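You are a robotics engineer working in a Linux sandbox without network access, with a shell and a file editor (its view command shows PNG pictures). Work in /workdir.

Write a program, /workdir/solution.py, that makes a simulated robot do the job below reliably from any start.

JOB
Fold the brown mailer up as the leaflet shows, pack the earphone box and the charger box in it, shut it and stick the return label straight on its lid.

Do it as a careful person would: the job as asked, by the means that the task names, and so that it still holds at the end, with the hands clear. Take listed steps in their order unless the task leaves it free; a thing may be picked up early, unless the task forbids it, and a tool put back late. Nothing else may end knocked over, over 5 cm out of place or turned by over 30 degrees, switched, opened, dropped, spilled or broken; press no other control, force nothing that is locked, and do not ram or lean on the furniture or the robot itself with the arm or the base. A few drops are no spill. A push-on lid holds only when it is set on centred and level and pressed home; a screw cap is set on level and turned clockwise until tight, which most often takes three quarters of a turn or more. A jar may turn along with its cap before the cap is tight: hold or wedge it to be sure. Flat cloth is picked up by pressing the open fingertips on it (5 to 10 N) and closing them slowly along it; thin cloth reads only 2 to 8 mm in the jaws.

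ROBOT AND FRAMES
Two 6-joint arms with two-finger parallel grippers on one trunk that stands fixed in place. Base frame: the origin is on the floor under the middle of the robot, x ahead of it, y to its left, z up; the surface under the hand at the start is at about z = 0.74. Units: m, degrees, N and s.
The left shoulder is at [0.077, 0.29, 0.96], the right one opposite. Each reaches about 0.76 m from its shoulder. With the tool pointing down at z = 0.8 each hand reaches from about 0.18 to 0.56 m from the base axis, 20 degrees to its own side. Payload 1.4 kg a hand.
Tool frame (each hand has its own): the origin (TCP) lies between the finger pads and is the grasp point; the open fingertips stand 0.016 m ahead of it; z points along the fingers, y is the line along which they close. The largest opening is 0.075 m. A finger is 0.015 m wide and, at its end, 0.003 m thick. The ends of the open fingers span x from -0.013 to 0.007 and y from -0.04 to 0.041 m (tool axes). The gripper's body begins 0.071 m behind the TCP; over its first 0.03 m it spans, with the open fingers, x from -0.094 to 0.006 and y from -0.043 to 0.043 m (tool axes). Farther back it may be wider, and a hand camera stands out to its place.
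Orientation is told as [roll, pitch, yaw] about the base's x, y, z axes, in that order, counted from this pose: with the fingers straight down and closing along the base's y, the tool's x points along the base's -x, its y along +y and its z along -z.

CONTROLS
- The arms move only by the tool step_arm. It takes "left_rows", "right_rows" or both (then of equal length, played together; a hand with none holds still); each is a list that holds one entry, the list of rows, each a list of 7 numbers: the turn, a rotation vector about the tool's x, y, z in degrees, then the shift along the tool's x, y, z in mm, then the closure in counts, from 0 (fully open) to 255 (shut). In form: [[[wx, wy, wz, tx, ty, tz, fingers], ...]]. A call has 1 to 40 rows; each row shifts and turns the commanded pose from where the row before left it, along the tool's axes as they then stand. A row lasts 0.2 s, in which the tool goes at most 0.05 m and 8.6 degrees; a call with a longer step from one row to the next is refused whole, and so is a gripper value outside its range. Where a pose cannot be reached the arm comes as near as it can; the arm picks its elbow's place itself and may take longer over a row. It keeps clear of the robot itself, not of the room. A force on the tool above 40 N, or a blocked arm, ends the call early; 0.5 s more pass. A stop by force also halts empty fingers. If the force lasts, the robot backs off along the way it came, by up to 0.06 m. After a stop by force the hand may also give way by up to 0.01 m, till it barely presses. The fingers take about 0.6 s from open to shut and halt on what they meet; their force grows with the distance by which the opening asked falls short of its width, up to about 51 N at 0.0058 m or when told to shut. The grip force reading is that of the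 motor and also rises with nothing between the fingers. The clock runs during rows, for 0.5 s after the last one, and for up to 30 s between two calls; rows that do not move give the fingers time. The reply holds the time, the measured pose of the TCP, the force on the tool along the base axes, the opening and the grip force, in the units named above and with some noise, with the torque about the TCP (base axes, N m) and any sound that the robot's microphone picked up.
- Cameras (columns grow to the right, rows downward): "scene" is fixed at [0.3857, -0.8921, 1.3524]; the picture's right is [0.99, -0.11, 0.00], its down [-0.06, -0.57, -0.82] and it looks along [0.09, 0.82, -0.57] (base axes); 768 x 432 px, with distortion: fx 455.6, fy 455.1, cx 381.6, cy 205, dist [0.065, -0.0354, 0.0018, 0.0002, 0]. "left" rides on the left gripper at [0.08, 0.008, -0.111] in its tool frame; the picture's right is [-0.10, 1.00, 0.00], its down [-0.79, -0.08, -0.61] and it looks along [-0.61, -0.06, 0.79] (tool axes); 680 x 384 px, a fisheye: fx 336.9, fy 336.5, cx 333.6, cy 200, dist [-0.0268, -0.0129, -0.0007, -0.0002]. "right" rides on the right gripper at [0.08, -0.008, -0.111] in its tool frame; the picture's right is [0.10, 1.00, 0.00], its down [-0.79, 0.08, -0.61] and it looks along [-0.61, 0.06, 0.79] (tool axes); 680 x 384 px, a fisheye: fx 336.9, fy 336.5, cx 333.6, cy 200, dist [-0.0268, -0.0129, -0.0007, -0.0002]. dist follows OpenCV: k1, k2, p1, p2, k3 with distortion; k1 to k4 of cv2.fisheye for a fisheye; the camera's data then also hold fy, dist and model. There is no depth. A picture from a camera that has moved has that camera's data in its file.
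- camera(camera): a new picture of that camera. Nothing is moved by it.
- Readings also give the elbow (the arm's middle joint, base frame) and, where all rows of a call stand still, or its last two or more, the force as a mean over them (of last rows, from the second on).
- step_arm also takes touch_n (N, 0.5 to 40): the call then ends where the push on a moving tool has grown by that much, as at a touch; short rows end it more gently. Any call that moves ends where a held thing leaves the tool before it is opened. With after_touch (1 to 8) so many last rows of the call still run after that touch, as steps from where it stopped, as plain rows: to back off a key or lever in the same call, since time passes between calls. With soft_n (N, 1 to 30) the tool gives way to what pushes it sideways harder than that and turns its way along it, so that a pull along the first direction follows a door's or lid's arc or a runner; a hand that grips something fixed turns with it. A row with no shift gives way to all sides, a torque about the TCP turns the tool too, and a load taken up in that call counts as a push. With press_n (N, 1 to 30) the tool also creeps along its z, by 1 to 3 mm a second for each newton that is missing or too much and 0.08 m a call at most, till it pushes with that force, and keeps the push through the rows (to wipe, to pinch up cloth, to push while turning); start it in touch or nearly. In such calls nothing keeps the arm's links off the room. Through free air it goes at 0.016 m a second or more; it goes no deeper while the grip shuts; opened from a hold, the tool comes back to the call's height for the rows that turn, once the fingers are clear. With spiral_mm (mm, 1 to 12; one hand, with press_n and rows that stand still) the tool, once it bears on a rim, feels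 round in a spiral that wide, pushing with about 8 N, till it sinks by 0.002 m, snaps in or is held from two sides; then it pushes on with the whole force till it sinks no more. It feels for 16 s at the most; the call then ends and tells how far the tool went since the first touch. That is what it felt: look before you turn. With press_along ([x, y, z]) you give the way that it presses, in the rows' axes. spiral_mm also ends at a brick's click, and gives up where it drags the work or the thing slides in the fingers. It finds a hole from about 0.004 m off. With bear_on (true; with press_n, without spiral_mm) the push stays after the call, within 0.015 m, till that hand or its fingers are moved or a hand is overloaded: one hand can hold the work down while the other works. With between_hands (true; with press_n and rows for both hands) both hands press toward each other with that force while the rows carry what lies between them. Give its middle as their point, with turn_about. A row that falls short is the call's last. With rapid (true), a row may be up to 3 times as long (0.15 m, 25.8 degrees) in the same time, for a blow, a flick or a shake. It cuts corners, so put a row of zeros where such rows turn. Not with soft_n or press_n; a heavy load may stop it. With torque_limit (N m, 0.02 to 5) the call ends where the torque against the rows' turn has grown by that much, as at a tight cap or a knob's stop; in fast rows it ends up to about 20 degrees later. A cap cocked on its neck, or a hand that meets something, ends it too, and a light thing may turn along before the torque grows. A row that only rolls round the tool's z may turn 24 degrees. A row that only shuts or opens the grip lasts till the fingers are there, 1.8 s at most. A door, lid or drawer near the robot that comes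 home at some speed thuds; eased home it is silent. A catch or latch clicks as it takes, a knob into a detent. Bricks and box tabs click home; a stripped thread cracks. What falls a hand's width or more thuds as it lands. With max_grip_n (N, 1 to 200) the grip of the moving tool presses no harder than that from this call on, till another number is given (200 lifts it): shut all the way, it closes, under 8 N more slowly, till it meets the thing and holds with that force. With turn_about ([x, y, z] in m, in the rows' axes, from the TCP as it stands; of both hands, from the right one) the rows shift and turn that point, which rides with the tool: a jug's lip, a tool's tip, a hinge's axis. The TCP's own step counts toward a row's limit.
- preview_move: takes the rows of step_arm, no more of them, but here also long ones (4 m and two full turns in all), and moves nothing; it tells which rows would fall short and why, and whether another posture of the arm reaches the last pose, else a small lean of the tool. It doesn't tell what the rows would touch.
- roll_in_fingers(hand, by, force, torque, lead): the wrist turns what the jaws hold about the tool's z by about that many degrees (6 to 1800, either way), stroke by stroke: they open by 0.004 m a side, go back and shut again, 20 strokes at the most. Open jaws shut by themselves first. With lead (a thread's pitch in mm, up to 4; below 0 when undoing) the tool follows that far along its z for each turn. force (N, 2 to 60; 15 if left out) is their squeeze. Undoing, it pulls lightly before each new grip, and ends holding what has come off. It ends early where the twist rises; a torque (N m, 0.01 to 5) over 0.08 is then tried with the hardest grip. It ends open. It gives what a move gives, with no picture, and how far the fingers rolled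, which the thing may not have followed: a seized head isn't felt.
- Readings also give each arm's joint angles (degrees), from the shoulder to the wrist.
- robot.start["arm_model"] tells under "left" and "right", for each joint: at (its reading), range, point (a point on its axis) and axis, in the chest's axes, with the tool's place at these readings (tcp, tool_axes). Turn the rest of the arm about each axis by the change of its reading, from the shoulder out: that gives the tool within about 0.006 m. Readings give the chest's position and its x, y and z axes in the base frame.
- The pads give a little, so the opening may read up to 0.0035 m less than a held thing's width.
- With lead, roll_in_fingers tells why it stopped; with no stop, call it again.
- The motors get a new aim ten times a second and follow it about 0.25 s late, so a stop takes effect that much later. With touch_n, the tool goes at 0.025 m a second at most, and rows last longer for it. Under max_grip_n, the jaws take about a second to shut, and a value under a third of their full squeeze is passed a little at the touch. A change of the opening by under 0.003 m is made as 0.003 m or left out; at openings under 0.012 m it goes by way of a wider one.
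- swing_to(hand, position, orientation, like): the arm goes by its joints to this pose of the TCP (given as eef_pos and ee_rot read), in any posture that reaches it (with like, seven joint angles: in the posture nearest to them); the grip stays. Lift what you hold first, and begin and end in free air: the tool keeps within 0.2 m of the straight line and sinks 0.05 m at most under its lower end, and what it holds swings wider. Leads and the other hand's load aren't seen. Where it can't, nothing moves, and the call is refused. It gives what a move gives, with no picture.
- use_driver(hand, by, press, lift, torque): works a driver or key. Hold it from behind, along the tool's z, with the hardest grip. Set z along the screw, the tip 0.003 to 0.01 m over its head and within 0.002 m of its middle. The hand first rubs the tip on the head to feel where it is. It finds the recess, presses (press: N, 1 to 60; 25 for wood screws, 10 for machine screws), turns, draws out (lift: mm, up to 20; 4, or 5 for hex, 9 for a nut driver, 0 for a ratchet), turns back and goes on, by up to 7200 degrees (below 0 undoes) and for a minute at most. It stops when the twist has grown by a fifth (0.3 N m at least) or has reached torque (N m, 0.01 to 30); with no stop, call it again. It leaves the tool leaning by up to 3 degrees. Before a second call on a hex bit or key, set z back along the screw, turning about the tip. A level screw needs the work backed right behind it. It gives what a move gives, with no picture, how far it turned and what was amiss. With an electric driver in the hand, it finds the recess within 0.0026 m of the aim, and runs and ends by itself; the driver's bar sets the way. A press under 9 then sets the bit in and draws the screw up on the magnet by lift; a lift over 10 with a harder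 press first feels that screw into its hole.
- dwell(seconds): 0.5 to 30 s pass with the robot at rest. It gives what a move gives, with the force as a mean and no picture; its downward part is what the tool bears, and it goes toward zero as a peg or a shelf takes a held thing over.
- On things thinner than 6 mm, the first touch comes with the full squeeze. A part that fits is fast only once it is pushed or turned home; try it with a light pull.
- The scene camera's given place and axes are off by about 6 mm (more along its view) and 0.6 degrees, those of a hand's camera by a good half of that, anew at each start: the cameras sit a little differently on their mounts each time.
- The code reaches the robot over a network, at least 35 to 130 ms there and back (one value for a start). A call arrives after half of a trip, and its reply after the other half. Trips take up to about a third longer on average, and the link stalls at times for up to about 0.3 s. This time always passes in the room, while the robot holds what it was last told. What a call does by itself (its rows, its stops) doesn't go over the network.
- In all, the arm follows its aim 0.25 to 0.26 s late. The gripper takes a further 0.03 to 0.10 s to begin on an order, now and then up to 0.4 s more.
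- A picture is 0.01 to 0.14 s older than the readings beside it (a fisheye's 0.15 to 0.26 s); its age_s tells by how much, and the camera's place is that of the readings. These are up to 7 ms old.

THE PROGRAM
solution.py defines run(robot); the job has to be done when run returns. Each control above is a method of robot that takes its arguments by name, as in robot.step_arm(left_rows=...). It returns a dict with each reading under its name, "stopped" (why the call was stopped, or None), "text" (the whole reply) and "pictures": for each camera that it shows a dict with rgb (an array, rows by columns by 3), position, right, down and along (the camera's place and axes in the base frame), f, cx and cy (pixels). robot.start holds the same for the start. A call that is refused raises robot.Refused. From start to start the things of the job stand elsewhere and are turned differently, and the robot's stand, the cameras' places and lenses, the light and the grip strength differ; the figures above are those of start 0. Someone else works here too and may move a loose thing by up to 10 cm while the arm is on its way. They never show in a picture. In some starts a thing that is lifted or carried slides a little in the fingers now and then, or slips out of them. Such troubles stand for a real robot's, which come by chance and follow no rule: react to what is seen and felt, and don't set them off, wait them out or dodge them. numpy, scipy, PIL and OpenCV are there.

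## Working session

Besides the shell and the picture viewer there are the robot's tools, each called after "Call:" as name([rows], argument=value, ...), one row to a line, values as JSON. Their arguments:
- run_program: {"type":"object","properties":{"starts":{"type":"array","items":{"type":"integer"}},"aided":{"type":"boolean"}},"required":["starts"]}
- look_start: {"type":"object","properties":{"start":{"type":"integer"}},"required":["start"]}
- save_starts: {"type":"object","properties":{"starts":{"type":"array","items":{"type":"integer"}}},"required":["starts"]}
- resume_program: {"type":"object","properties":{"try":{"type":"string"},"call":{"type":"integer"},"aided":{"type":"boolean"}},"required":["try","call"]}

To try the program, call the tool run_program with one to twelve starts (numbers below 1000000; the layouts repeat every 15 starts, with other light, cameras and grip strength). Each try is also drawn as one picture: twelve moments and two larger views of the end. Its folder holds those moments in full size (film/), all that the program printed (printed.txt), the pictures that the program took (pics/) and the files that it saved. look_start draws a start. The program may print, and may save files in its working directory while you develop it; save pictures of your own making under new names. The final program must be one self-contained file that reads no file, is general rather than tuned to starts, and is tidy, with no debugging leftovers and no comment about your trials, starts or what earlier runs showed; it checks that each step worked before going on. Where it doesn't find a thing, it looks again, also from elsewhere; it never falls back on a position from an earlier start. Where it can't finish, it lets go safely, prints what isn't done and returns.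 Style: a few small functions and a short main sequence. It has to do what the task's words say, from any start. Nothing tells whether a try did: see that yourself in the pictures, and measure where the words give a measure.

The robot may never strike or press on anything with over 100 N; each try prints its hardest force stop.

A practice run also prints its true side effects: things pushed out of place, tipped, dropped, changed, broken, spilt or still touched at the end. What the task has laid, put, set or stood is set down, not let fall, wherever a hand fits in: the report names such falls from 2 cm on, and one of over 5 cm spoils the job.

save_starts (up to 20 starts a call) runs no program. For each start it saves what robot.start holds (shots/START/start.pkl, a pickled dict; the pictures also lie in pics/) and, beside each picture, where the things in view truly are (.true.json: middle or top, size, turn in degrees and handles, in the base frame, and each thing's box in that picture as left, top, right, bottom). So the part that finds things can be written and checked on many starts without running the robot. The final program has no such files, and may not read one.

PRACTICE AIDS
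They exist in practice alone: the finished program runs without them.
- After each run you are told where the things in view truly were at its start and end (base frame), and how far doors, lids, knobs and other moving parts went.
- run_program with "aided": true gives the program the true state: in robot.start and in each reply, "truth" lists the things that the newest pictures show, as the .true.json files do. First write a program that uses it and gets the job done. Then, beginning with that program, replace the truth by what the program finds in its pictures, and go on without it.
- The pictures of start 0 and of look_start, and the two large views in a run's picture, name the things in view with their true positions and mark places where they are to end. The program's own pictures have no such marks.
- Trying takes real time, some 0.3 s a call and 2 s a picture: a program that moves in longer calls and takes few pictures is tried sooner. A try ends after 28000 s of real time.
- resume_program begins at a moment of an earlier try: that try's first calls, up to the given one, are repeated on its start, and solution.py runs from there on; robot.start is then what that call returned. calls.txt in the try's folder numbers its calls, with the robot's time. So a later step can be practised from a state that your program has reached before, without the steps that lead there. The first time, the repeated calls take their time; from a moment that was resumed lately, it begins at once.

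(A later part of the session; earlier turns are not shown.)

```bash
cd /workdir && cat job.py main.py dev.py
```

```text
import contextlib
import re
from see import *

# ---------------------------------------------------------------- moving and looking
FAST = dict(speed=45, spin=8)
WIDE = dict(slide=(20, 5), reaches=(40, 30, 20, 12, 8, 5, 4, 4))
FREE = np.zeros(6)


class Hand(Arm):
    """An arm that works at the mailer. In the places given to it, +X is the mailer's side that is its own.

    A waypoint is a pose of the tool with the force and torque that it is to push with there."""

    def __init__(self, start, side):
        super().__init__(start, side)
        self.flip = np.diag([-self.sign, 1, 1.])
        self.box, self.shift = np.eye(4), np.zeros(3)

    def at(self, x, y, z, yaw=0, pitch=0, lean=0, finger=0, push=(0, 0, 0), twist=(0, 0, 0), roll=0, box=None):
        """A waypoint: a fingertip at (x, y, z) mm, the wrist pitched toward the camera and leaning outward."""
        R = rx(roll) @ rz(yaw) @ ry(lean) @ rx(pitch) @ NATURAL
        p = (np.array([x, y, z]) - R @ (6.5, -finger, 16)) * MM
        torque = np.cross(R @ (6.5, -finger, 0) * MM, push) + twist
        box = self.box if box is None else box
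        M, B = pose(self.flip @ R @ np.diag([1, -self.sign, 1]), self.flip @ p), box[:3, :3] @ self.flip
        return box @ M, np.r_[B @ push, -self.sign * B @ torque]

    def over(self, place, z, push=(0, 0, 0), pitch=0):
        """A waypoint z mm over a place on the table, with the tool tilted as far as the reach asks."""
        x, y = place[:2] - self.points[0, :2]
        pitch = max(pitch, np.interp(np.hypot(x, y), [.3, .45, .66], [0, 15, 45]))
        box = on_table(*place[:2], np.degrees(np.arctan2(y, x)) - 90)
        return self.at(0, 0, z, pitch=pitch, push=self.flip @ box[:3, :3].T @ push, box=box)

    def tip(self, finger=0, M=None):
        M = self.now if M is None else M
        return self.flip @ apply(inv(self.box) @ M, (.0065, self.sign * finger * MM, .016)) / MM

    def route(self, waypoints, speed, spin):
        steps, (A, a) = [], (self.goal, self.push)
        for B, b in waypoints:
            count = int(np.ceil(max(np.linalg.norm(B[:3, 3] - A[:3, 3]) / MM / speed, np.linalg.norm(b - a) / 4,
                                    np.degrees(np.linalg.norm(turn_of(B @ inv(A)))) / spin, 1)))
            steps += [(blend(A, B, t), a + (b - a) * t) for t in np.arange(1, count + 1) / count]
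            A, a = B, b
        return steps

    def home(self, aside=.33):
        aside = max(aside, self.sign * self.box[1, 3] + .28)
        return pose(ry(-10) @ DOWN, (.31, self.sign * aside, .97)), FREE

    def stay(self):
        return self.goal, self.push

    def lifted(self, z):
        """The waypoint straight over the present one, with the fingertips at least z mm high."""
        return raised(self.stay(), max(0, z - self.tip()[2]))

    def shifted(self, x, y, z):
        return pose(p=self.box[:3, :3] @ self.flip @ (x, y, z) * MM) @ self.goal, FREE


def on_table(x, y, yaw):
    return pose(rz(yaw), (x, y, TABLE))


def raised(waypoint, by):
    return pose(p=(0, 0, by * MM)) @ waypoint[0], FREE


def counts(opening):
    return int(round(SHUT * (1 - min(opening, 75) / 75)))


def arc(angle):
    """The unit vectors along and across a panel that is folded by this angle: (outward, up) each."""
    c, s = np.cos(np.radians(angle)), np.sin(np.radians(angle))
    return np.array([c, s]), np.array([-s, c])


def require(condition, trouble):
    if not condition:
        raise Failed(trouble)


class Job:
    """The robot, and what it knows of the table and of the mailer's pose and creases."""

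    def __init__(self, robot):
        self.robot, self.site = robot, Site()
        self.hands = self.left, self.right = Hand(robot.start, 'left'), Hand(robot.start, 'right')
        self.white = {name: table_colour(picture) for name, picture in robot.start['pictures'].items()}
        self.box, self.angles, self.done, self.heard, self.stops = np.eye(4), {}, set(), '', []
        self.carried = self.landing = self.closing = self.grasp = None
        self.again = False

    def call(self, name, **arguments):
        reply = getattr(self.robot, name)(**arguments)
        self.reply = reply  #dev
        self.heard += ''.join(re.findall('heard: .*', reply['text']))
        for hand in self.hands:
            hand.read(reply)
        return reply

    def move(self, paths, speed=30, spin=5., give=GIVE, **options):
        """Takes each hand along its waypoints, together."""
        steps = {hand: hand.route(waypoints, speed, spin) for hand, waypoints in paths.items()}
        count, done = max(map(len, steps.values())), 0
        for hand in paths:
            hand.give = give
        while done < count:
            rows, belongs, aims, before = {hand: [] for hand in steps}, [], [], [dict(vars(hand)) for hand in self.hands]
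            try:
                while done < count and len(belongs) < 34:
                    moves = {hand: hand.advance(*path[min(done, len(path) - 1)]) for hand, path in steps.items()}
                    self.worst = max(self.worst, *(hand.shortfall for hand in steps))  #dev
                    require(all(hand.shortfall < .04 for hand in steps), 'a place is out of reach')
                    parts = 1 + int(max(max(np.linalg.norm(S[:3, 3]) / .048, np.linalg.norm(turn_of(S)) / .145) for S in moves.values()))
                    belongs += [done] * parts
                    aims += [{hand: hand.aim for hand in steps}] * parts
                    done += 1
                    for hand, S in moves.items():
                        rows[hand] += hand.rows(S, parts)
                reply = self.call('step_arm', **{hand.side + '_rows': [r] for hand, r in rows.items()}, **options)
            except (Failed, self.robot.Refused) as refusal:
                for hand, state in zip(self.hands, before):
                    vars(hand).update(state)
                raise Failed(str(refusal)) from None
            if reply['stopped']:
                for hand in self.hands:
                    steps.setdefault(hand, [hand.stay()])
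                    hand.take_up()
                    hand.unsure = True
                if 'left the tool' not in reply['text']:
                    self.stops += [hand.now for hand in paths]
                    raise Stopped('a move was stopped')
                done = belongs[int(re.search(r'stopped in row (\d+)', reply['text'])[1]) - 1] if 'stopped in row' in reply['text'] else done - 1
            elif short := re.search(r'row (\d+): .*?short by ([\d.]+)', reply['text']):
                for hand, aim in aims[int(short[1]) - 1].items():
                    hand.aim, hand.unsure = aim, True
                    if hand.side + ' hand out of reach' in reply['text']:
                        hand.guess_aim()
                require(float(short[2]) < .015 or any(hand.push.any() for hand in steps), 'a place is out of reach')
                done = belongs[int(short[1]) - 1] + 1

    def go(self, hand, *waypoints, grip=None, **options):
        if grip is not None:
            hand.grip = grip
        self.move({hand: waypoints}, **options)

    def insist(self, hand, waypoints, holder=None, **options):
        """Goes from waypoint to waypoint; the arms stiffen by as much as they are off their places."""
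        if holder:
            holder.extra, holder.wanted = holder.extra + holder.wanted - holder.q, holder.q
        for waypoint in waypoints:
            self.move({hand: [waypoint], **({holder: [holder.stay()]} if holder else {})}, **options)
            for h in filter(None, (hand, holder)):
                h.extra = np.clip(h.extra + .7 * (h.wanted - h.q), -EFFORT, EFFORT)

    def relax(self):
        self.left.extra, self.right.extra = np.zeros((2, 6))

    def swing(self, hand, q):
        """Takes the arm through free air to these joint angles; its commanded pose is then known anew."""
        M = hand.fk(q)
        self.call('swing_to', hand=hand.side, position=M[:3, 3].tolist(), like=np.insert(np.degrees(q), 2, 0).tolist(),
                  orientation=Rotation.from_matrix(M[:3, :3] @ DOWN).as_euler('xyz', degrees=True).tolist())
        hand.take_up()
        hand.aim, hand.wanted, hand.unsure = M, q, False

    def picture(self, name):
        """A new picture, in colours relative to the table's, with the camera's pose."""
        picture, hand = self.robot.camera(camera=name)['pictures'][name], getattr(self, name, None)
        rgb, camera = picture['rgb'] / self.white[name], camera_pose(picture)
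        if hand:
            camera = hand.now @ hand.mount
            rgb[hidden(picture, hand)] = np.nan
        return {**picture, 'raw': picture['rgb'], 'rgb': rgb, 'pose': camera}

    def view(self, hand):
        """A picture from a hand that has come to rest."""
        for _ in range(4):
            before = hand.reading
            self.go(hand, hand.stay())
            if np.linalg.norm((hand.reading - before)[:3, 3]) < 1.5 * MM:
                break
        if not hand.push.any() and not hand.extra.any() and (hand.unsure or np.linalg.norm((hand.now - hand.goal)[:3, 3]) > 9 * MM):
            self.tell(hand, 'DESYNC')  #dev
            with contextlib.suppress(self.robot.Refused):
                self.swing(hand, hand.wanted)
        return self.picture(hand.side)

    def place(self, box):
        """Takes the mailer to lie there, and carries over what each hand had found of its own error."""
        for hand in self.hands:
            hand.box = box @ inv(self.box) @ hand.box
        self.box = box

    def look(self, hand, loose=None, slide=(2, 1), reaches=(16, 10, 6, 4, 4)):
        """Finds the mailer anew, as this hand has to reach for it, and measures the loose creases.

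        Each loose crease comes with the degrees that it may be off, or with the angles about which it may stand."""
        picture, loose = self.view(hand), loose or {}
        choices = {name: angles for name, angles in loose.items() if isinstance(angles, tuple)}
        loose = {**loose, **dict.fromkeys(choices, 8)}

        def fit(box, angles):
            return (box, *track(picture, inv(box) @ picture['pose'], angles, loose, (3, .8), slide, reaches))

        def better(*fits):
            return max(fits, key=lambda f: f[4] * f[5])

        best = fit(self.box, {**self.angles, **{name: angles[0] for name, angles in choices.items()}})
        for name, angles in choices.items():
            best = better(best, *[fit(self.box, {**best[3], name: angle}) for angle in angles[1:]])
        if best[5] < .45 and slide == WIDE['slide']:
            other = fit(find_mailer(picture, best[3], self.box)[1], best[3])
            other = better(other, fit(other[0] @ other[2], best[3]))
            self.note('second guess', best[4:], other[4:], other[0][:2, 3] / MM, heading(other[0]))  #dev
            best = other if other[4] * other[5] > 1.7 * best[4] * best[5] and other[5] > .52 else best
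        box, seen, slid, angles, count, share = best
        self.fit = count, share  #dev
        if count < 40 or share < .28:
            return False
        self.place(box @ slid)
        R, tip = self.box[:3, :3], apply(hand.now, (0, 0, .016))
        hand.box = pose(R, tip - R @ apply(seen @ inv(picture['pose']), tip))
        self.angles = angles
        return True

    def watch(self, hand, loose):
        """Measures the loose creases while the other hand is at work, and leaves the mailer's pose as that hand knows it."""
        known = self.box, self.left.box, self.right.box
        seen = self.look(hand, loose, **WIDE)
        self.box, self.left.box, self.right.box = known
        return seen

    def sight(self, hand, *waypoints, loose=None, grip=None):
        """Goes to a place near the mailer and finds the mailer from there; follows it if it has moved."""
        self.go(hand, *waypoints, grip=grip, speed=38, spin=7)
        for _ in range(3):
            local = inv(hand.box) @ hand.goal
            if not self.look(hand, loose, **WIDE):
                raise Lost('the mailer is not to be seen')
            if np.linalg.norm((hand.box @ local - hand.goal)[:3, 3]) < 18 * MM:
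                return
            self.go(hand, (hand.box @ local, FREE))

    def find_anew(self):
        """Looks for the mailer all over the table, with every camera."""
        pictures = [self.picture(name) for name in ('scene', 'left', 'right')]
        score, box = max((find_mailer(picture, self.angles, self.box, 60) for picture in pictures), key=lambda found: found[0])
        self.note('anew %.2f' % score, box[:2, 3] / MM, round(heading(box)), self.where())  #dev
        if score > .35:
            self.place(box)

    def outline(self):
        """Points on the mailer's edges as it is now folded, in its own frame."""
        return carry(self.angles, OWNER, RIM)[::2]
from ops import *

# ---------------------------------------------------------------- the job
STEPS = [('find the blank', calibrate), ('find the other things', survey), ('lay the blank out', lay_out),
         ('crease the back wall', pry, 'back'), ('crease the front wall', pry, 'front'),
         ('stand the front wall up', fold_front), ('stand the back wall up', fold_back),
         ('turn the right ears in', fold_ears, 'right'), ('turn the left ears in', fold_ears, 'left'),
         ('fold the left side', fold_left_side), ('fold the right side', fold_right_side), ('bring the mailer round', bring_round),
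         ('pack the earphone box', pack, 'earphone box'), ('pack the charger box', pack, 'charger box'),
         ('fold the flap', fold_flap), ('fold the wings', fold_wings), ('shut the lid', shut_lid),
         ('take the label', take_label), ('stick the label on', stick_label), ('smooth the label', smooth_label)]


def retreat(job):
    """Sets down what is carried, lets go, and draws the hands back the way their fingers point."""
    job.relax()
    with contextlib.suppress(Failed):
        if job.landing:
            job.go(*job.landing, speed=15)
        if job.carried:
            hand, (name, place, grasp) = job.left, job.carried
            travel(job, on_box(hand, place, grasp, 100), speed=30)
            set_down(job, hand, name, lambda z, down: on_box(hand, place, grasp, z, down))
    job.carried = job.landing = None
    for hand in job.hands:
        with contextlib.suppress(Failed):
            here = hand.now
            job.go(hand, (here, FREE))
            job.go(hand, (here, FREE), (here, FREE), grip=counts(hand.opening / MM + 14), max_grip_n=200)
            job.go(hand, raised((here @ pose(p=(0, 0, -.07)), FREE), 25), speed=15)
            job.go(hand, hand.lifted(170), hand.home(), grip=OPEN)


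def attempt(job, step, *arguments):
    """Does a step, and begins it anew from a safe place if it fails; gives the last trouble, or None."""
    for job.again in (False, True, True)[:job.tries]:  #dev
        try:
            step(job, *arguments)
            return None
        except Failed as failure:
            trouble = str(failure)
            job.failed(trouble)  #dev
            retreat(job)
            if isinstance(failure, Lost):
                job.find_anew()
    return trouble


def run(robot):
    job = Job(robot)
    for number, (what, *step) in enumerate(STEPS):
        trouble = attempt(job, *step)
        if trouble:
            print(f'Stopped, as {trouble}. Not done:', ', '.join(what for what, *_ in STEPS[number:]))
            return
# development helpers (never part of the final program)
import pickle, os, time, glob, sys, traceback
from main import *
import main
def fmt(): np.set_printoptions(precision=1, suppress=True, linewidth=250)
def things(r): return {t['name']: t for t in r.get('truth', [])}
NAMES={'front wall':'front','back wall':'back','lid':'lid','tuck flap':'flap'}
def short(n):
    n=n.replace('brown mailer ','')
    return NAMES.get(n) or n.replace(' wall top',' top').replace(' wall','').replace('lid wing','wing')
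def brief(n): return n.replace('right ','R').replace('left ','L').replace(' ear','e')
LOG=[None]
def log(*a):
    if LOG[0]: return print(*a)
    with open('log.txt','a') as f: print(*a,file=f)
class Dev(Job):
    stops=[]; calls=0; last=0; true={}; truth={}; pic=None; worst=0; tries=3; aided=True; fit=(0,0)
    def call(s, name, **kw):
        s.calls += 1; r = Job.call(s,name,**kw)
        odd = [l[:200] for l in r['text'].split('\n') if not l.startswith(('left_', 'right_', 'chest', 't:','stops so far')) and 'joints allow a turn' not in l and l.strip()]
        if odd: log('  NOTE', s.calls, r['t'], odd)
        s.last=s.calls
        with open('trace.txt','a') as f:
            for h in s.hands:
                if h.side+'_rows' in kw or kw.get('hand')==h.side: print(s.calls,r['t'],name[:4],sys._getframe(2).f_code.co_name if sys._getframe(2).f_code.co_name!='go' else sys._getframe(3).f_code.co_name,h.side[0],'tip',h.tip(),'goal',h.tip(0,h.goal),'F',h.flip@h.box[:3,:3].T@h.force,'op %.1f'%(h.opening*1000),'q',np.degrees(h.q).round(),file=f)
        return r
    def picture(s,name):
        robot=s.robot
        class Tap:
            def camera(**kw):
                s.calls+=1; r=robot.camera(**kw); s.truth=things(r); s.true={**s.true,**{short(n):t['now'] for n,t in s.truth.items() if 'now' in t}}; return r
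        s.robot=Tap
        try: s.pic=Job.picture(s,name)
        finally: s.robot=robot
        p={k:v for k,v in s.pic.items() if k not in('rgb','raw')}; h=getattr(s,name,None)
        pickle.dump(dict(p,t=s.reply['t'],white=s.white[name],name=name,truth=s.truth,box=s.box,hbox=h and h.box,angles=dict(s.angles),opening=h and h.opening,mount=h and h.mount,jpg=cv2.imencode('.jpg',s.pic['raw'][...,::-1],[1,95])[1]),open('shot_%04d.pkl'%s.calls,'wb'))
        return s.pic
    def move(s,paths,**kw):
        s.worst=0
        try: Job.move(s,paths,**kw)
        finally:
            if s.worst>.002: log('  IK SHORT',s.calls,round(s.worst*1000,1),[(h.side[0],np.degrees(h.wanted).round()) for h in paths])
    def dump(s,tag):
        robot,pic,r=s.robot,s.pic,s.reply; s.robot=s.pic=s.reply=None
        try:
            for f in ('/workdir/state/%s.pkl' % key(r),'state_%04d.pkl'%s.calls): pickle.dump(s, open(f, 'wb'))
        finally: s.robot,s.pic,s.reply=robot,pic,r
        log('==',tag,'resume at',s.last,'t',r['t'])
    def failed(s,trouble):
        log('!! FAILED',s.calls,trouble,[f.name+':%d'%f.lineno for f in traceback.extract_tb(sys.exc_info()[2])][1:])
        s.ang('failed',('scene','left','right')); s.dump('failure')
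    def note(s,*a): log(' ',s.calls,*a)
    def where(s):
        m=s.truth.get('brown mailer') or s.truth.get('brown mailer inside')
        return 'true %s %s'%(np.array(m['centre'][:2])*1000,m['yaw']) if m else ''
    def whereis(s,name):
        t=s.truth.get('return label' if name=='label' else name)
        return 'is %s yaw %s tilt %s z %s'%(np.array(t['centre'])*1000,t['yaw'],t.get('tilt'),t.get('foot_top_z')) if t else ''
    def look(s,hand,loose=None,**kw):
        old=hand.tip(); ok=Job.look(s,hand,loose,**kw)
        log('look',s.calls,hand.side[0],'' if ok else 'BAD',s.fit[0],'%.2f'%s.fit[1],'d',hand.tip()-old,'box',(s.box[:2,3]*1000).round(),'%.0f'%heading(s.box),s.where(),' '.join('%s %.0f(%s)'%(brief(k),s.angles.get(k,0),'%.0f'%s.true.get(k,-99) if k in map(short,s.truth) else '?') for k in loose or {}))
        import tt; cv2.imwrite('look_%04d.jpg'%s.calls,tt.draw(s.pic,inv(hand.box)@hand.now@hand.mount,s.angles))
        return ok
    def tell(s, hand, tag='', finger=0):
        log('%-8s' % tag, s.calls, hand.side[0], 'tip', hand.tip(finger), 'goal', hand.tip(finger,hand.goal), 'F', hand.flip@hand.box[:3, :3].T @ hand.force, 'op %.1f' % (hand.opening * 1000))
    def ang(s, tag='', cams=('scene',)):
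        if not s.aided: return
        T = {}
        for c in cams: s.picture(c); T.update(s.truth)
        m = T.get('brown mailer', {}); fresh={short(n) for n in T}
        old=getattr(s,'shown',{}); at=(m.get('centre'), m.get('yaw'), m.get('tilt')); log('  ANG', tag, s.calls, at if at!=old.get('at') and m else '', ' '.join('%s=%.0f' % (brief(n), a) for n, a in sorted(s.true.items()) if n in fresh and abs(a-old.get(n,0)) > 1.5)); s.shown={**old,'at':at,**{n:a for n,a in s.true.items() if n in fresh and abs(a-old.get(n,0))>1.5}}
        s.truth=T
        return T
def key(r): return '%.1f_%.4f_%.4f' % (r['t'], r['left_eef_pos'][0], r['right_eef_pos'][1])
def begin(robot,cls=Dev):
    fmt(); cv2.setNumThreads(1)
    if robot.start['t'] == 0: s=cls(robot); s.reply=robot.start
    else:
        me = np.array(key(robot.start).split('_'), float)
        f = min(glob.glob('/workdir/state/*.pkl'), key=lambda f: np.abs((np.array(f.split('/')[-1][:-4].split('_'), float) - me) * [.001, 1, 1]).sum())
        log('resume', f, me); s = pickle.load(open(f, 'rb')); s.robot = robot; s.left.read(robot.start); s.right.read(robot.start); s.reply=robot.start; s.calls=s.last
    s.aided='truth' in robot.start
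    return s
def steps(s,last=None,tries=3):
    s.tries=tries
    for what,*step in STEPS:
        if what not in s.done:
            t0=time.process_time()
            try: trouble=attempt(s,*step)
            except Exception: log(traceback.format_exc()); print('crash in',what); return
            if trouble: log('GAVE UP',what,trouble); print('gave up:',what,trouble); return
            s.done.add(what); s.dump('DONE %s (cpu %.0f)'%(what,time.process_time()-t0))
        if what==last: return
    log('ALL DONE')
def shot(f):
    p=pickle.load(open(f,'rb')); p['raw']=cv2.imdecode(p['jpg'],1)[...,::-1].copy(); p['rgb']=p['raw']/p['white']
    if p['mount'] is not None:
        class A: opening=p['opening']; mount=p['mount']
        p['rgb'][hidden(p,A)]=np.nan
    return p
```

```bash
cd /workdir && sed -n 1,380p ops.py
```

```text
from plan import *

# ---------------------------------------------------------------- front wall, back wall and ears
HOLDS = {'left': (205, 35, 26), 'right': (150, 30, 14)}
PRIES = {'back': ((111, 120.5), 1, 64, 26, 8, 3.1), 'front': ((45, -123), -1, 66.5, 21, 3.5, 3.8)}
EARS = {'front': ((-55, 75, 28, -16), (-25, 75, 28, -22), (-6, 75, 28, -26), (20, 75, 35, -24), (50, 75, 44, -16),
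                  (80, 60, 44, 16), (105, 60, 44, 18), (130, 60, 42, 24), (158, 60, 35, 24)),
        'back': ((-40, -20, 4, 45), (-10, -20, -10, 48), (20, -30, -10, 48), (50, -40, -8, 42),
                 (80, -45, -5, 40), (105, -45, 0, 40), (130, -45, 6, 40), (158, -45, 8, 40))}


def on_side(hand, z, force=0):
    """The waypoint of both open fingertips on the blank's flat side."""
    x, pitch, _ = HOLDS[hand.side]
    return hand.at(x, 0, z, 90, pitch, push=(0, 0, -force))


def hold(job, hand):
    """Presses the blank to the table, unless the hand does so already."""
    if not hand.push.any():
        may_tip = job.again and job.angles.get('back', 0) < 50
        job.sight(hand, on_side(hand, 90), loose={'base': (0, 18), 'back': (0, 18)} if may_tip else None, grip=OPEN)
        job.go(hand, *[on_side(hand, z, f) for z, f in ((25, 0), (14, 0), (9, 0), (5, 0), (3, 1), (3, 2), (3, 4), (3, HOLDS[hand.side][2]))], speed=20, give=.135)
        job.angles['back'] = job.angles.get('back', 0) + job.angles.pop('base', 0)


def let_go(job, hand, rise=70):
    job.go(hand, hand.shifted(0, 0, 0), hand.shifted(0, 0, rise))


def prying(hand, wall, z=0, angle=0, down=0, twist=0, beyond=None):
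    """The waypoint of a hand with one fingertip in a wall's crease and the other at its cut edge, or wide open and some mm beyond it."""
    edge, side, width, *_ = PRIES[wall]
    way, span = np.array([0, side, 0]), width if beyond is None else 75
    return hand.at(*((*edge, 3 + z) - way * (span - (beyond or 0))), yaw=90, lean=-side * angle, finger=-side * span / 2,
                   push=(0, 0, -down), twist=np.cross(way, (0, 0, twist)))


def grip_wall(job, wall, beyond):
    """Stands the fingers astride a flat wall, shares the push between them and grips; gives the hand's dip and its push."""
    def at(z=0, **how):
        return prying(hand, wall, z, -dip, **how)

    hand, (_, side, width, press, _, dip) = job.right, PRIES[wall]
    job.sight(hand, at(105, beyond=beyond), at(45, beyond=beyond), grip=OPEN)
    job.go(hand, at(12, beyond=beyond))
    job.look(hand, reaches=(8, 5, 4, 4))
    while press > 13 and hand.room(hand.bent(*at(down=press, twist=-.2))) < -4:
        press -= 2
    job.go(hand, *[at(z, down=f, twist=t, beyond=beyond) for z, f, t in ((8, 0, 0), (5, 0, 0), (2, 0, 0), (0, 2, -.07), (0, 4, -.2))])
    job.go(hand, *[at(down=4, twist=-.2)] * 2, grip=counts(width), max_grip_n=200)
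    for _ in range(4):
        job.go(hand, *[at(down=press, twist=-.2)] * 2)
        on_edge = side * hand.box[:3, 0] @ hand.torque / (press * width * MM / 2) + .4
        job.note('dip %.1f on edge %.2f' % (dip, on_edge - .4), press, hand.tip(side * width / 2), hand.tip(-side * width / 2), hand.box[:3, :3].T @ hand.force)  #dev
        if abs(on_edge) < .35:
            break
        dip -= .4 * on_edge
    job.go(hand, hand.stay(), hand.stay(), grip=SHUT, max_grip_n=min(12, .6 * press))
    job.tell(hand, 'edge', side * hand.opening * 500)  #dev
    return dip, press


def is_up(job, wall):
    job.sight(job.right, job.right.at(130, 0, 110, 70, 20), loose={wall: (16, 2, 45, 80) if job.again else (16, 2)})
    return job.angles[wall] > 9


def pry(job, wall):
    """Grips a flat wall between its crease and its edge and tips the hand over, till the wall stays clear of the table."""
    def at(z=0, angle=0, **how):
        return prying(hand, wall, z, angle - dip, **how)

    hand, (_, side, width, _, beyond, _) = job.right, PRIES[wall]
    hold(job, job.left)
    if job.again and is_up(job, wall):
        return
    for _ in range(3):
        dip, press = grip_wall(job, wall, beyond)
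        short, light = width - hand.opening / MM, min(press, 18)
        if short > 7:
            beyond += 2.5 if short > 14 else -2.5
            job.go(hand, at(), at(), at(40), grip=OPEN)
            continue
        job.go(hand, *[at(0, a, down=np.interp(a, [10, 35], [press, light]), twist=.33 * min(1, a / 15)) for a in range(5, 51, 5)], spin=6)
        job.tell(hand, 'top', side * hand.opening * 500)  #dev
        job.go(hand, *[at(0, a, down=light, twist=.33 * (a - 28) / 25) for a in range(48, 27, -5)], spin=6)
        job.go(hand, at(0, 28, down=9), grip=counts(width + 5))
        job.go(hand, at(0, 28), at(60, 23))
        if is_up(job, wall):
            return
    raise Failed(f'the {wall} wall does not come up')


def on_wall(hand, wall, angle, load=0., out=0., down=0, pitch=16):
    """The waypoint of a finger that hooks a wall (the back wall by a wing, first with this pitch) and pushes it over the base."""
    u, n = arc(angle)
    if wall == 'back':
        way, rim, r, slope, bite = 1, 164, np.interp(angle, [90, 110, 130], [144, 105, 57]), 90 + np.interp(angle, [25, 90, 120], [pitch, pitch / 2 - 8, 0]), 2 + pitch / 13
        x, turned = np.interp(angle, [90, 115], [90, 45]), dict(pitch=slope - 90, lean=np.interp(angle, [60, 120, 140], [28, 38, 25]))
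    else:
        way, rim, r, slope, bite = -1, 67, np.interp(angle, [15, 40, 85, 110, 140], [54, 50, 50, 57, 59.5]), 90, 4
        x, turned = -20, dict(yaw=90, pitch=15, finger=-37.5)
    y, z = (56.5, 1.5) + rim * u - (rim - r) * arc(max(angle, slope))[0] - np.interp(angle, [40, 90], [0, 2]) * n + (out, 0)
    force = load * .26 / (r * MM) * n - np.interp(angle, [45, 90], [bite, 0]) * u * (out == 0) - (.2 * down, down)
    return hand.at(x, way * y, z, push=(0, way * force[0], force[1]), **turned)


def fold_wall(job, wall, gap, force, pitch=16):
    """Pushes a wall far over the base, so that it stands about upright when it has sprung back."""
    def at(angle, load=0., **how):
        return on_wall(hand, wall, angle, load, pitch=pitch, **how)

    hand, first, last, rest = job.right, job.angles[wall], 146, 81
    job.go(hand, raised(at(first, out=gap), 35), at(first, out=gap), at(first, out=gap / 2), at(first), at(first), speed=25, max_grip_n=200)
    job.tell(hand, 'bite', -37.5 * (hand.grip == OPEN))  #dev
    job.go(hand, *[at(a, min(1, (a - first) / (14 + .6 * first))) for a in np.arange(first + 4, last, 6)], at(last, 1), *[at(last, 1, down=10)] * 2, speed=20)
    level = hand.tip()[2]
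    job.note('level %.0f' % level)  #dev
    require(level > (24 if wall == 'back' else 15), f'the {wall} wall has slipped off the finger')
    with contextlib.suppress(Stopped):
        for down in range(13, force + 1, 3):
            sunk = level - hand.tip()[2] - .3 * (down - 13)
            require(sunk < 12, f'the finger has slid down the {wall} wall')
            job.go(hand, *[at(last + np.clip(sunk, 0, 9) + 3, 1, down=down)] * 2)
    job.tell(hand, 'over %d %.1f' % (down, sunk), -37.5 * (hand.grip == OPEN)); job.ang('', ('left',))  #dev
    job.go(hand, *[at(a, min(1, (a - rest) / 20), out=.1) for a in np.linspace(last, rest, 8)], at(rest, out=12), raised(at(rest, out=12), 60), speed=25)
    job.angles.update({wall: rest, **{f'{side} {wall} ear': -30 if wall == 'front' else -8 for side in HOLDS}})


def fold_front(job):
    hand = job.right
    pry(job, 'front') if job.again else hold(job, job.left)
    job.sight(hand, hand.at(40, -90, 110, 90, 15), loose={'front': 4}, grip=OPEN)
    fold_wall(job, 'front', 7, 31)
    job.sight(hand, hand.at(120, -20, 130, 70, 20), loose={'front': (81, 55, 25), 'right front ear': 15, 'left front ear': 15})
    require(job.angles['front'] > 68, 'the front wall does not stand')


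def back_stands(job):
    hand = job.right
    job.sight(hand, hand.at(230, 0, 150, 65, 30), hand.at(190, 0, 100, 75, 30), loose={'back': (78, 60, 44, 28, 12), 'lid': 3, 'front': 4})
    return job.angles['back'] > 62


def fold_back(job):
    def hook(pitch):
        return on_wall(hand, 'back', job.angles['back'], out=10, pitch=pitch)

    hand = job.right
    hold(job, job.left)
    if job.again and back_stands(job):
        return
    if job.again and job.angles['back'] < 20:
        pry(job, 'back')
    if job.angles['back'] < 25:
        job.sight(hand, hand.at(120, 50, 130), hand.at(150, 160, 100, 0, 25, 20), loose={'back': 4}, grip=SHUT)
    else:
        job.go(hand, hand.at(230, 0, 150, 65, 30), hand.at(220, 80, 200, 0, 18, 20), grip=SHUT)
    pitch = next((pitch for pitch in (16, 21, 26, 31) if hand.room(raised(hook(pitch), 45)[0]) > 10), 36)
    job.note('hook pitch', pitch)  #dev
    job.go(hand, raised(hook(pitch), 45), max_grip_n=200)
    if job.angles['back'] < 25:
        job.look(hand, {'back': 4})
    fold_wall(job, 'back', 10, 13, pitch)
    job.go(hand, hand.at(220, 80, 185, 0, 18, 20), speed=38, spin=7)
    require(back_stands(job), 'the back wall does not stand')


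def on_ear(hand, end, angle, force=0., out=0, up=0):
    """The waypoint of a fingertip that pushes an ear low down, where its wall is hardly loaded."""
    way, table, (u, n) = (1 if end == 'back' else -1), np.array(EARS[end]), arc(angle)
    x, y = 38 * u - 5 * n
    turned = [np.interp(angle, table[:, 0], column) for column in table.T[1:]]
    return hand.at(90 + x + out, way * (58.5 - y), 10 + up, *turned, push=(force * n[0], -way * force * n[1], 0))


def fold_ears(job, side):
    """Sweeps both ears of a side far in, while the other hand holds the blank."""
    hand, holder = job.hands if side == 'left' else job.hands[::-1]
    if side == 'right':
        shift_for(job, ear_work(job), BEARING, 16)
    hold(job, holder)
    if hand.push.any():
        let_go(job, hand)
    job.sight(hand, hand.at(190, 0, 100, 75, 30), loose={'back': 6, 'front': 4})
    for end in ('back', 'front'):
        def at(angle, force=0., **how):
            return on_ear(hand, end, angle, force, **how)

        first, aside = EARS[end][0][0], 40 * (end == 'back')
        job.go(hand, at(first, out=10 + aside, up=100 - aside), at(first, out=aside, up=40 - aside / 4), at(first), grip=SHUT, speed=35, spin=7, max_grip_n=200)
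        job.go(hand, *[at(a, np.interp(a, [-15, 15], [0, 2])) for a in np.linspace(first, 158, 15)], at(158, 2), spin=6)
        job.ang('ear', (hand.side,))  #dev
        job.go(hand, *[at(a, np.interp(a, [90, 158], [0, 1.8])) for a in (140, 120, 100, 80)], at(80, out=20, up=10), at(80, out=50, up=70), spin=7)
        job.angles[f'{side} {end} ear'] = 80
    ears = {f'{side} {end} ear': (80, 0) for end in EARS}
    job.sight(hand, hand.at(190, 0, 120, 75, 30), loose={'back': (68, 52), 'front': 6, **dict.fromkeys(ears, 8)})
    job.ang('ears', (hand.side,))  #dev


# ---------------------------------------------------------------- side walls

def on_front(hand, wall=90, up=0, down=0):
    """The waypoint of a pinch on the front wall from above."""
    box = hand.box @ pose(p=(0, 0, up * MM)) @ hinged(rx(90 - wall), (0, -56.5, 1.5))
    return hand.at(50, -56.5, 36, 90, 30, push=(0, 0, -down), box=box)


def square_front(job):
    """Pinches the front wall and sets it upright."""
    hand = job.right
    job.sight(hand, on_front(hand, 85, up=70), loose={'back': 8, 'front': 8}, grip=counts(44))
    wall = job.angles['front']
    job.go(hand, on_front(hand, wall, up=40), on_front(hand, wall), on_front(hand, wall), max_grip_n=200)
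    job.go(hand, *[hand.stay()] * 4, grip=SHUT)
    job.go(hand, on_front(hand, wall, down=4), *[on_front(hand, 93, down=6)] * 2, on_front(hand))
    job.go(hand, on_front(hand), on_front(hand), on_front(hand, up=80), grip=counts(44))
    job.angles['front'] = 89


def on_lid(hand, wall=90, out=0, down=0, upright=False):
    """The waypoint of a pinch on the lid from the side."""
    y, z = (56.5, 1.5) + 134 * arc(wall)[0]
    return hand.at(77 + out, y, z + .3 * out, 90, 52, push=(0, 0, -down), roll=0 if upright else wall - 90)


def take_lid(job, hand):
    """Pinches the lid and stands the back wall up by it."""
    job.sight(hand, hand.at(190, 10, 160, 72, 42), on_lid(hand, job.angles['back'], 75, upright=True), loose={'back': 8, 'front': 4}, grip=OPEN)
    wall = job.angles['back']
    job.go(hand, *[on_lid(hand, wall + 3, out, upright=True) for out in (65, 0)], max_grip_n=200)
    job.go(hand, *[on_lid(hand, a) for a in np.linspace((wall + 84) / 2, 84, 5)], grip=SHUT)
    job.tell(hand, 'pinch')  #dev
    require(hand.opening > MM, 'the lid is not held')
    job.angles['back'] = 84


def rising(hand, outer, bend, load=0., out=0, opening=0):
    """The waypoint of a finger that pushes on the inner wall, for these angles of the side's creases."""
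    u, n = arc(outer + bend)
    x, z = (93.3, 1.5) + 70.4 * arc(outer)[0] + 67 * u - 22 * arc(max(outer + bend, 56))[0] - 1.5 * n + (out, 0)
    return hand.at(x, -6, z + out / 8, 0, 35, 45 - .7 * out, -3 - opening / 2, (load * n[0], 0, load * n[1]))


def astride(hand, z, opening, lean=0, inward=0., down=0., out=0):
    """The waypoint of a hand whose outer fingertip lies on the upright side wall."""
    return hand.at(95 + out, -6, z, 0, 35, lean, opening / 2, (-inward, 0, -down))


def tilted(hand, waypoint, tilt, up):
    """The waypoint of a hand that holds the mailer, tilted about the hand's own side and lifted."""
    lifted = pose(p=(0, 0, up * MM)) @ hinged(ry(-hand.sign * tilt), (-hand.sign * 95, 0, 0))
    return hand.box @ lifted @ inv(hand.box) @ waypoint[0], FREE


def raise_side(job, hand, holder, pressed):
    """Lifts the mailer, to a better spot if need be, sets its side down on a finger and pushes that side upright."""
    job.sight(hand, hand.at(250, -6, 105, 0, 35, 45), loose={'back': 4, hand.side + ' outer': (0, 45) if job.again else 2}, grip=SHUT)
    spot, gain = best_pose(job, side_work(job, hand), job.outline(), BEARING[:4], job.box, BOXES)
    aside = spot @ inv(job.box) if gain > 7 else np.eye(4)
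    held, pressed = (aside @ holder.goal, FREE), (aside @ pressed[0], pressed[1])
    job.place(aside @ job.box)
    job.landing = holder, held
    job.move({hand: [rising(hand, 9, 11, out=35)], holder: [tilted(holder, held, 4, 52)]}, speed=15, spin=3, max_grip_n=200)
    job.ang('tilt', (hand.side,))  #dev
    job.go(hand, rising(hand, 9, 11, out=10), *[rising(hand, 9, 11)] * 2)
    job.move({hand: [rising(hand, 9, 11, f) for f in (0, 0, .5, 1, 1.5)], holder: [tilted(holder, held, t, 13 * t) for t in (3, 2, 1, 0)] + [pressed]})
    job.landing = None
    job.go(hand, *[rising(hand, a, 18, 2.2) for a in (15, 24, 33, 42)], speed=20)
    job.tell(hand, 'half', -3); job.ang('', (hand.side,))  #dev
    job.go(hand, *[rising(hand, a, 18, f, opening=width) for a, f, width in (
        (46, 2.3, 25), (50, 2.3, 50), (55, 2.4, 64), (64, 2.4, 64), (73, 2.4, 64), (82, 2.4, 64), (90, 2.4, 64))], speed=20, grip=counts(64))
    job.go(hand, rising(hand, 91, 32, 3, opening=64), rising(hand, 91, 45, 3, opening=64), astride(hand, 55, 64, 45, 3, 1), speed=14)
    job.tell(hand, 'span', 32); job.ang('', (hand.side,))  #dev


def raise_rolled_side(job, hand, holder, pressed):
    """Pushes a side upright whose inner wall has been rolled over before."""
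    job.go(holder, pressed)
    job.sight(hand, astride(hand, 130, 75, 45, out=70), loose={hand.side + ' outer': (50, 88)}, grip=OPEN)
    job.go(hand, *[astride(hand, z, 75, 60, inward, out=out) for z, out, inward in ((80, 65, 0), (38, 60, 0), (38, 25, 1), (45, 3, 3))], speed=15, max_grip_n=200)
    job.go(hand, astride(hand, 55, 64, 45, 3, 1), grip=counts(64))


def latch_side(job, hand):
    """Rolls the inner wall over the ears, squeezes the two layers together and drags the tabs down into their slots."""
    names = [f'{hand.side} {name}' for name in ('outer', 'top', 'inner', 'front ear', 'back ear')]
    job.heard = ''
    for z, opening, lean, down in ((55, 64, 30, 2.5), (54, 64, 15, 2.5), (50, 58, 4, 2.5), (42, 50, 0, 2.5), (30, 42, 0, 2), (20, 36, 0, 1), (20, 26, 0, 0), (20, 16, 0, -1)):
        job.go(hand, *[astride(hand, z, opening, lean, 1.5 * (z > 25), down)] * 2, grip=counts(opening))
        if opening in (50, 26): job.tell(hand, 'astride', opening / 2); job.ang('', (hand.side,))  #dev
    job.go(hand, *[astride(hand, 22, 9, down=-1)] * 3, grip=SHUT, max_grip_n=200)
    job.tell(hand, 'squeeze', 5); job.ang('', (hand.side,))  #dev
    require(hand.opening > .0065, f'the {hand.side} side has not rolled over')
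    job.angles.update(zip(names, (50, 50, 80, 88, 88)))
    job.go(hand, *[astride(hand, 22, 9)] * 3, max_grip_n=9)
    for down in (11.5, 15, 18.5, 22, 24):
        if job.heard.count('click') < 2:
            with contextlib.suppress(Stopped):
                job.go(hand, astride(hand, 20, 9, down=down), give=.17)
            job.tell(hand, 'press', 5); job.ang('', (hand.side,))  #dev
    job.go(hand, astride(hand, 20, 9))
    require(job.heard.count('click') > 1, f'the {hand.side} tabs have not clicked home')
    job.angles.update(zip(names, (90, 81, 99, 90, 90)))


def grip_side(job, hand):
    """Grips a finished side wall, unless the hand does so already."""
    if hand.grip != SHUT:
        job.sight(hand, hand.at(200, -6, 150, 0, 35, 30), astride(hand, 110, 24, 10), grip=counts(24))
        job.go(hand, astride(hand, 80, 24), astride(hand, 32, 24), astride(hand, 32, 24), speed=20)
        job.go(hand, *[astride(hand, 32, 9)] * 3, grip=SHUT, max_grip_n=200)
    require(5 < hand.opening / MM < 13, 'the side wall is not held')


def leave_side(job, hand):
    z = hand.tip(0, hand.goal)[2]
    job.go(hand, astride(hand, z, 24), astride(hand, z, 24), astride(hand, 110, 24, 10), hand.at(210, -6, 140, 0, 35, 30), grip=counts(24), max_grip_n=200)


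def fold_left_side(job):
    left, right = job.hands
    for hand in job.hands:
        if hand.push.any():
            let_go(job, hand, 100)
    job.go(left, left.home(), **FAST)
    if 'left inner' not in job.angles:
        shift_for(job, side_work(job, left, right), BEARING[:4], 8)
    square_front(job)
    take_lid(job, right)
    (raise_rolled_side if 'left inner' in job.angles else raise_side)(job, left, right, on_lid(right, 84, down=8))
    job.go(right, on_lid(right, 92, down=8))
    latch_side(job, left)
    job.angles['back'] = 89
    job.go(left, astride(left, 20, 16), astride(left, 32, 16), grip=counts(20), max_grip_n=200)
    job.go(left, *[astride(left, 32, 9)] * 3, grip=SHUT)
    job.go(right, on_lid(right, 86))
    job.go(right, on_lid(right, 86), on_lid(right, 86, 75, upright=True), right.at(220, 0, 130, 45, 35, 20), grip=counts(40))


def fold_right_side(job):
    left, right = job.hands
    grip_side(job, left)
    (raise_rolled_side if 'right inner' in job.angles else raise_side)(job, right, left, astride(left, 32, 9, down=8))
    latch_side(job, right)
    job.angles.update(front=89, back=90)
    leave_side(job, right)
    job.go(left, astride(left, 32, 9))


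# ---------------------------------------------------------------- packing
SLOTS = {'earphone box': -31, 'charger box': 31}
VANTAGE = (200, 0, 160, 85, 42)


def bring_round(job):
    """Carries the open mailer by its side wall to where it can be packed and shut."""
    left, right = job.hands
    grip_side(job, left)
    job.sight(right, right.at(*VANTAGE), loose={'lid': 3})
    job.go(right, right.home(), **FAST)
    target, _ = best_pose(job, closing_work(job), job.outline(), BEARING[:4], CLOSING, BOXES)
    here, there = left.stay(), (target @ inv(job.box) @ left.goal, FREE)
    job.landing = left, here
    job.go(left, raised(here, 0), raised(here, 30), raised(there, 30), raised(there, 8), there, speed=15, spin=3, max_grip_n=30)
    job.landing = None
    job.place(target)
    leave_side(job, left)
    job.sight(left, left.at(*VANTAGE), loose={'lid': 3}, grip=OPEN)
    job.closing = target
    require(not strayed(job), 'the mailer has not come round')


def strayed(job):
    return np.linalg.norm(apply(job.box, BEARING[:4]) - apply(job.closing, BEARING[:4]), axis=1).max() > .05


def find_at(job, hand, name, height):
    """The score and the pose of a small box near the fingers whose underside is this many mm over the table."""
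```

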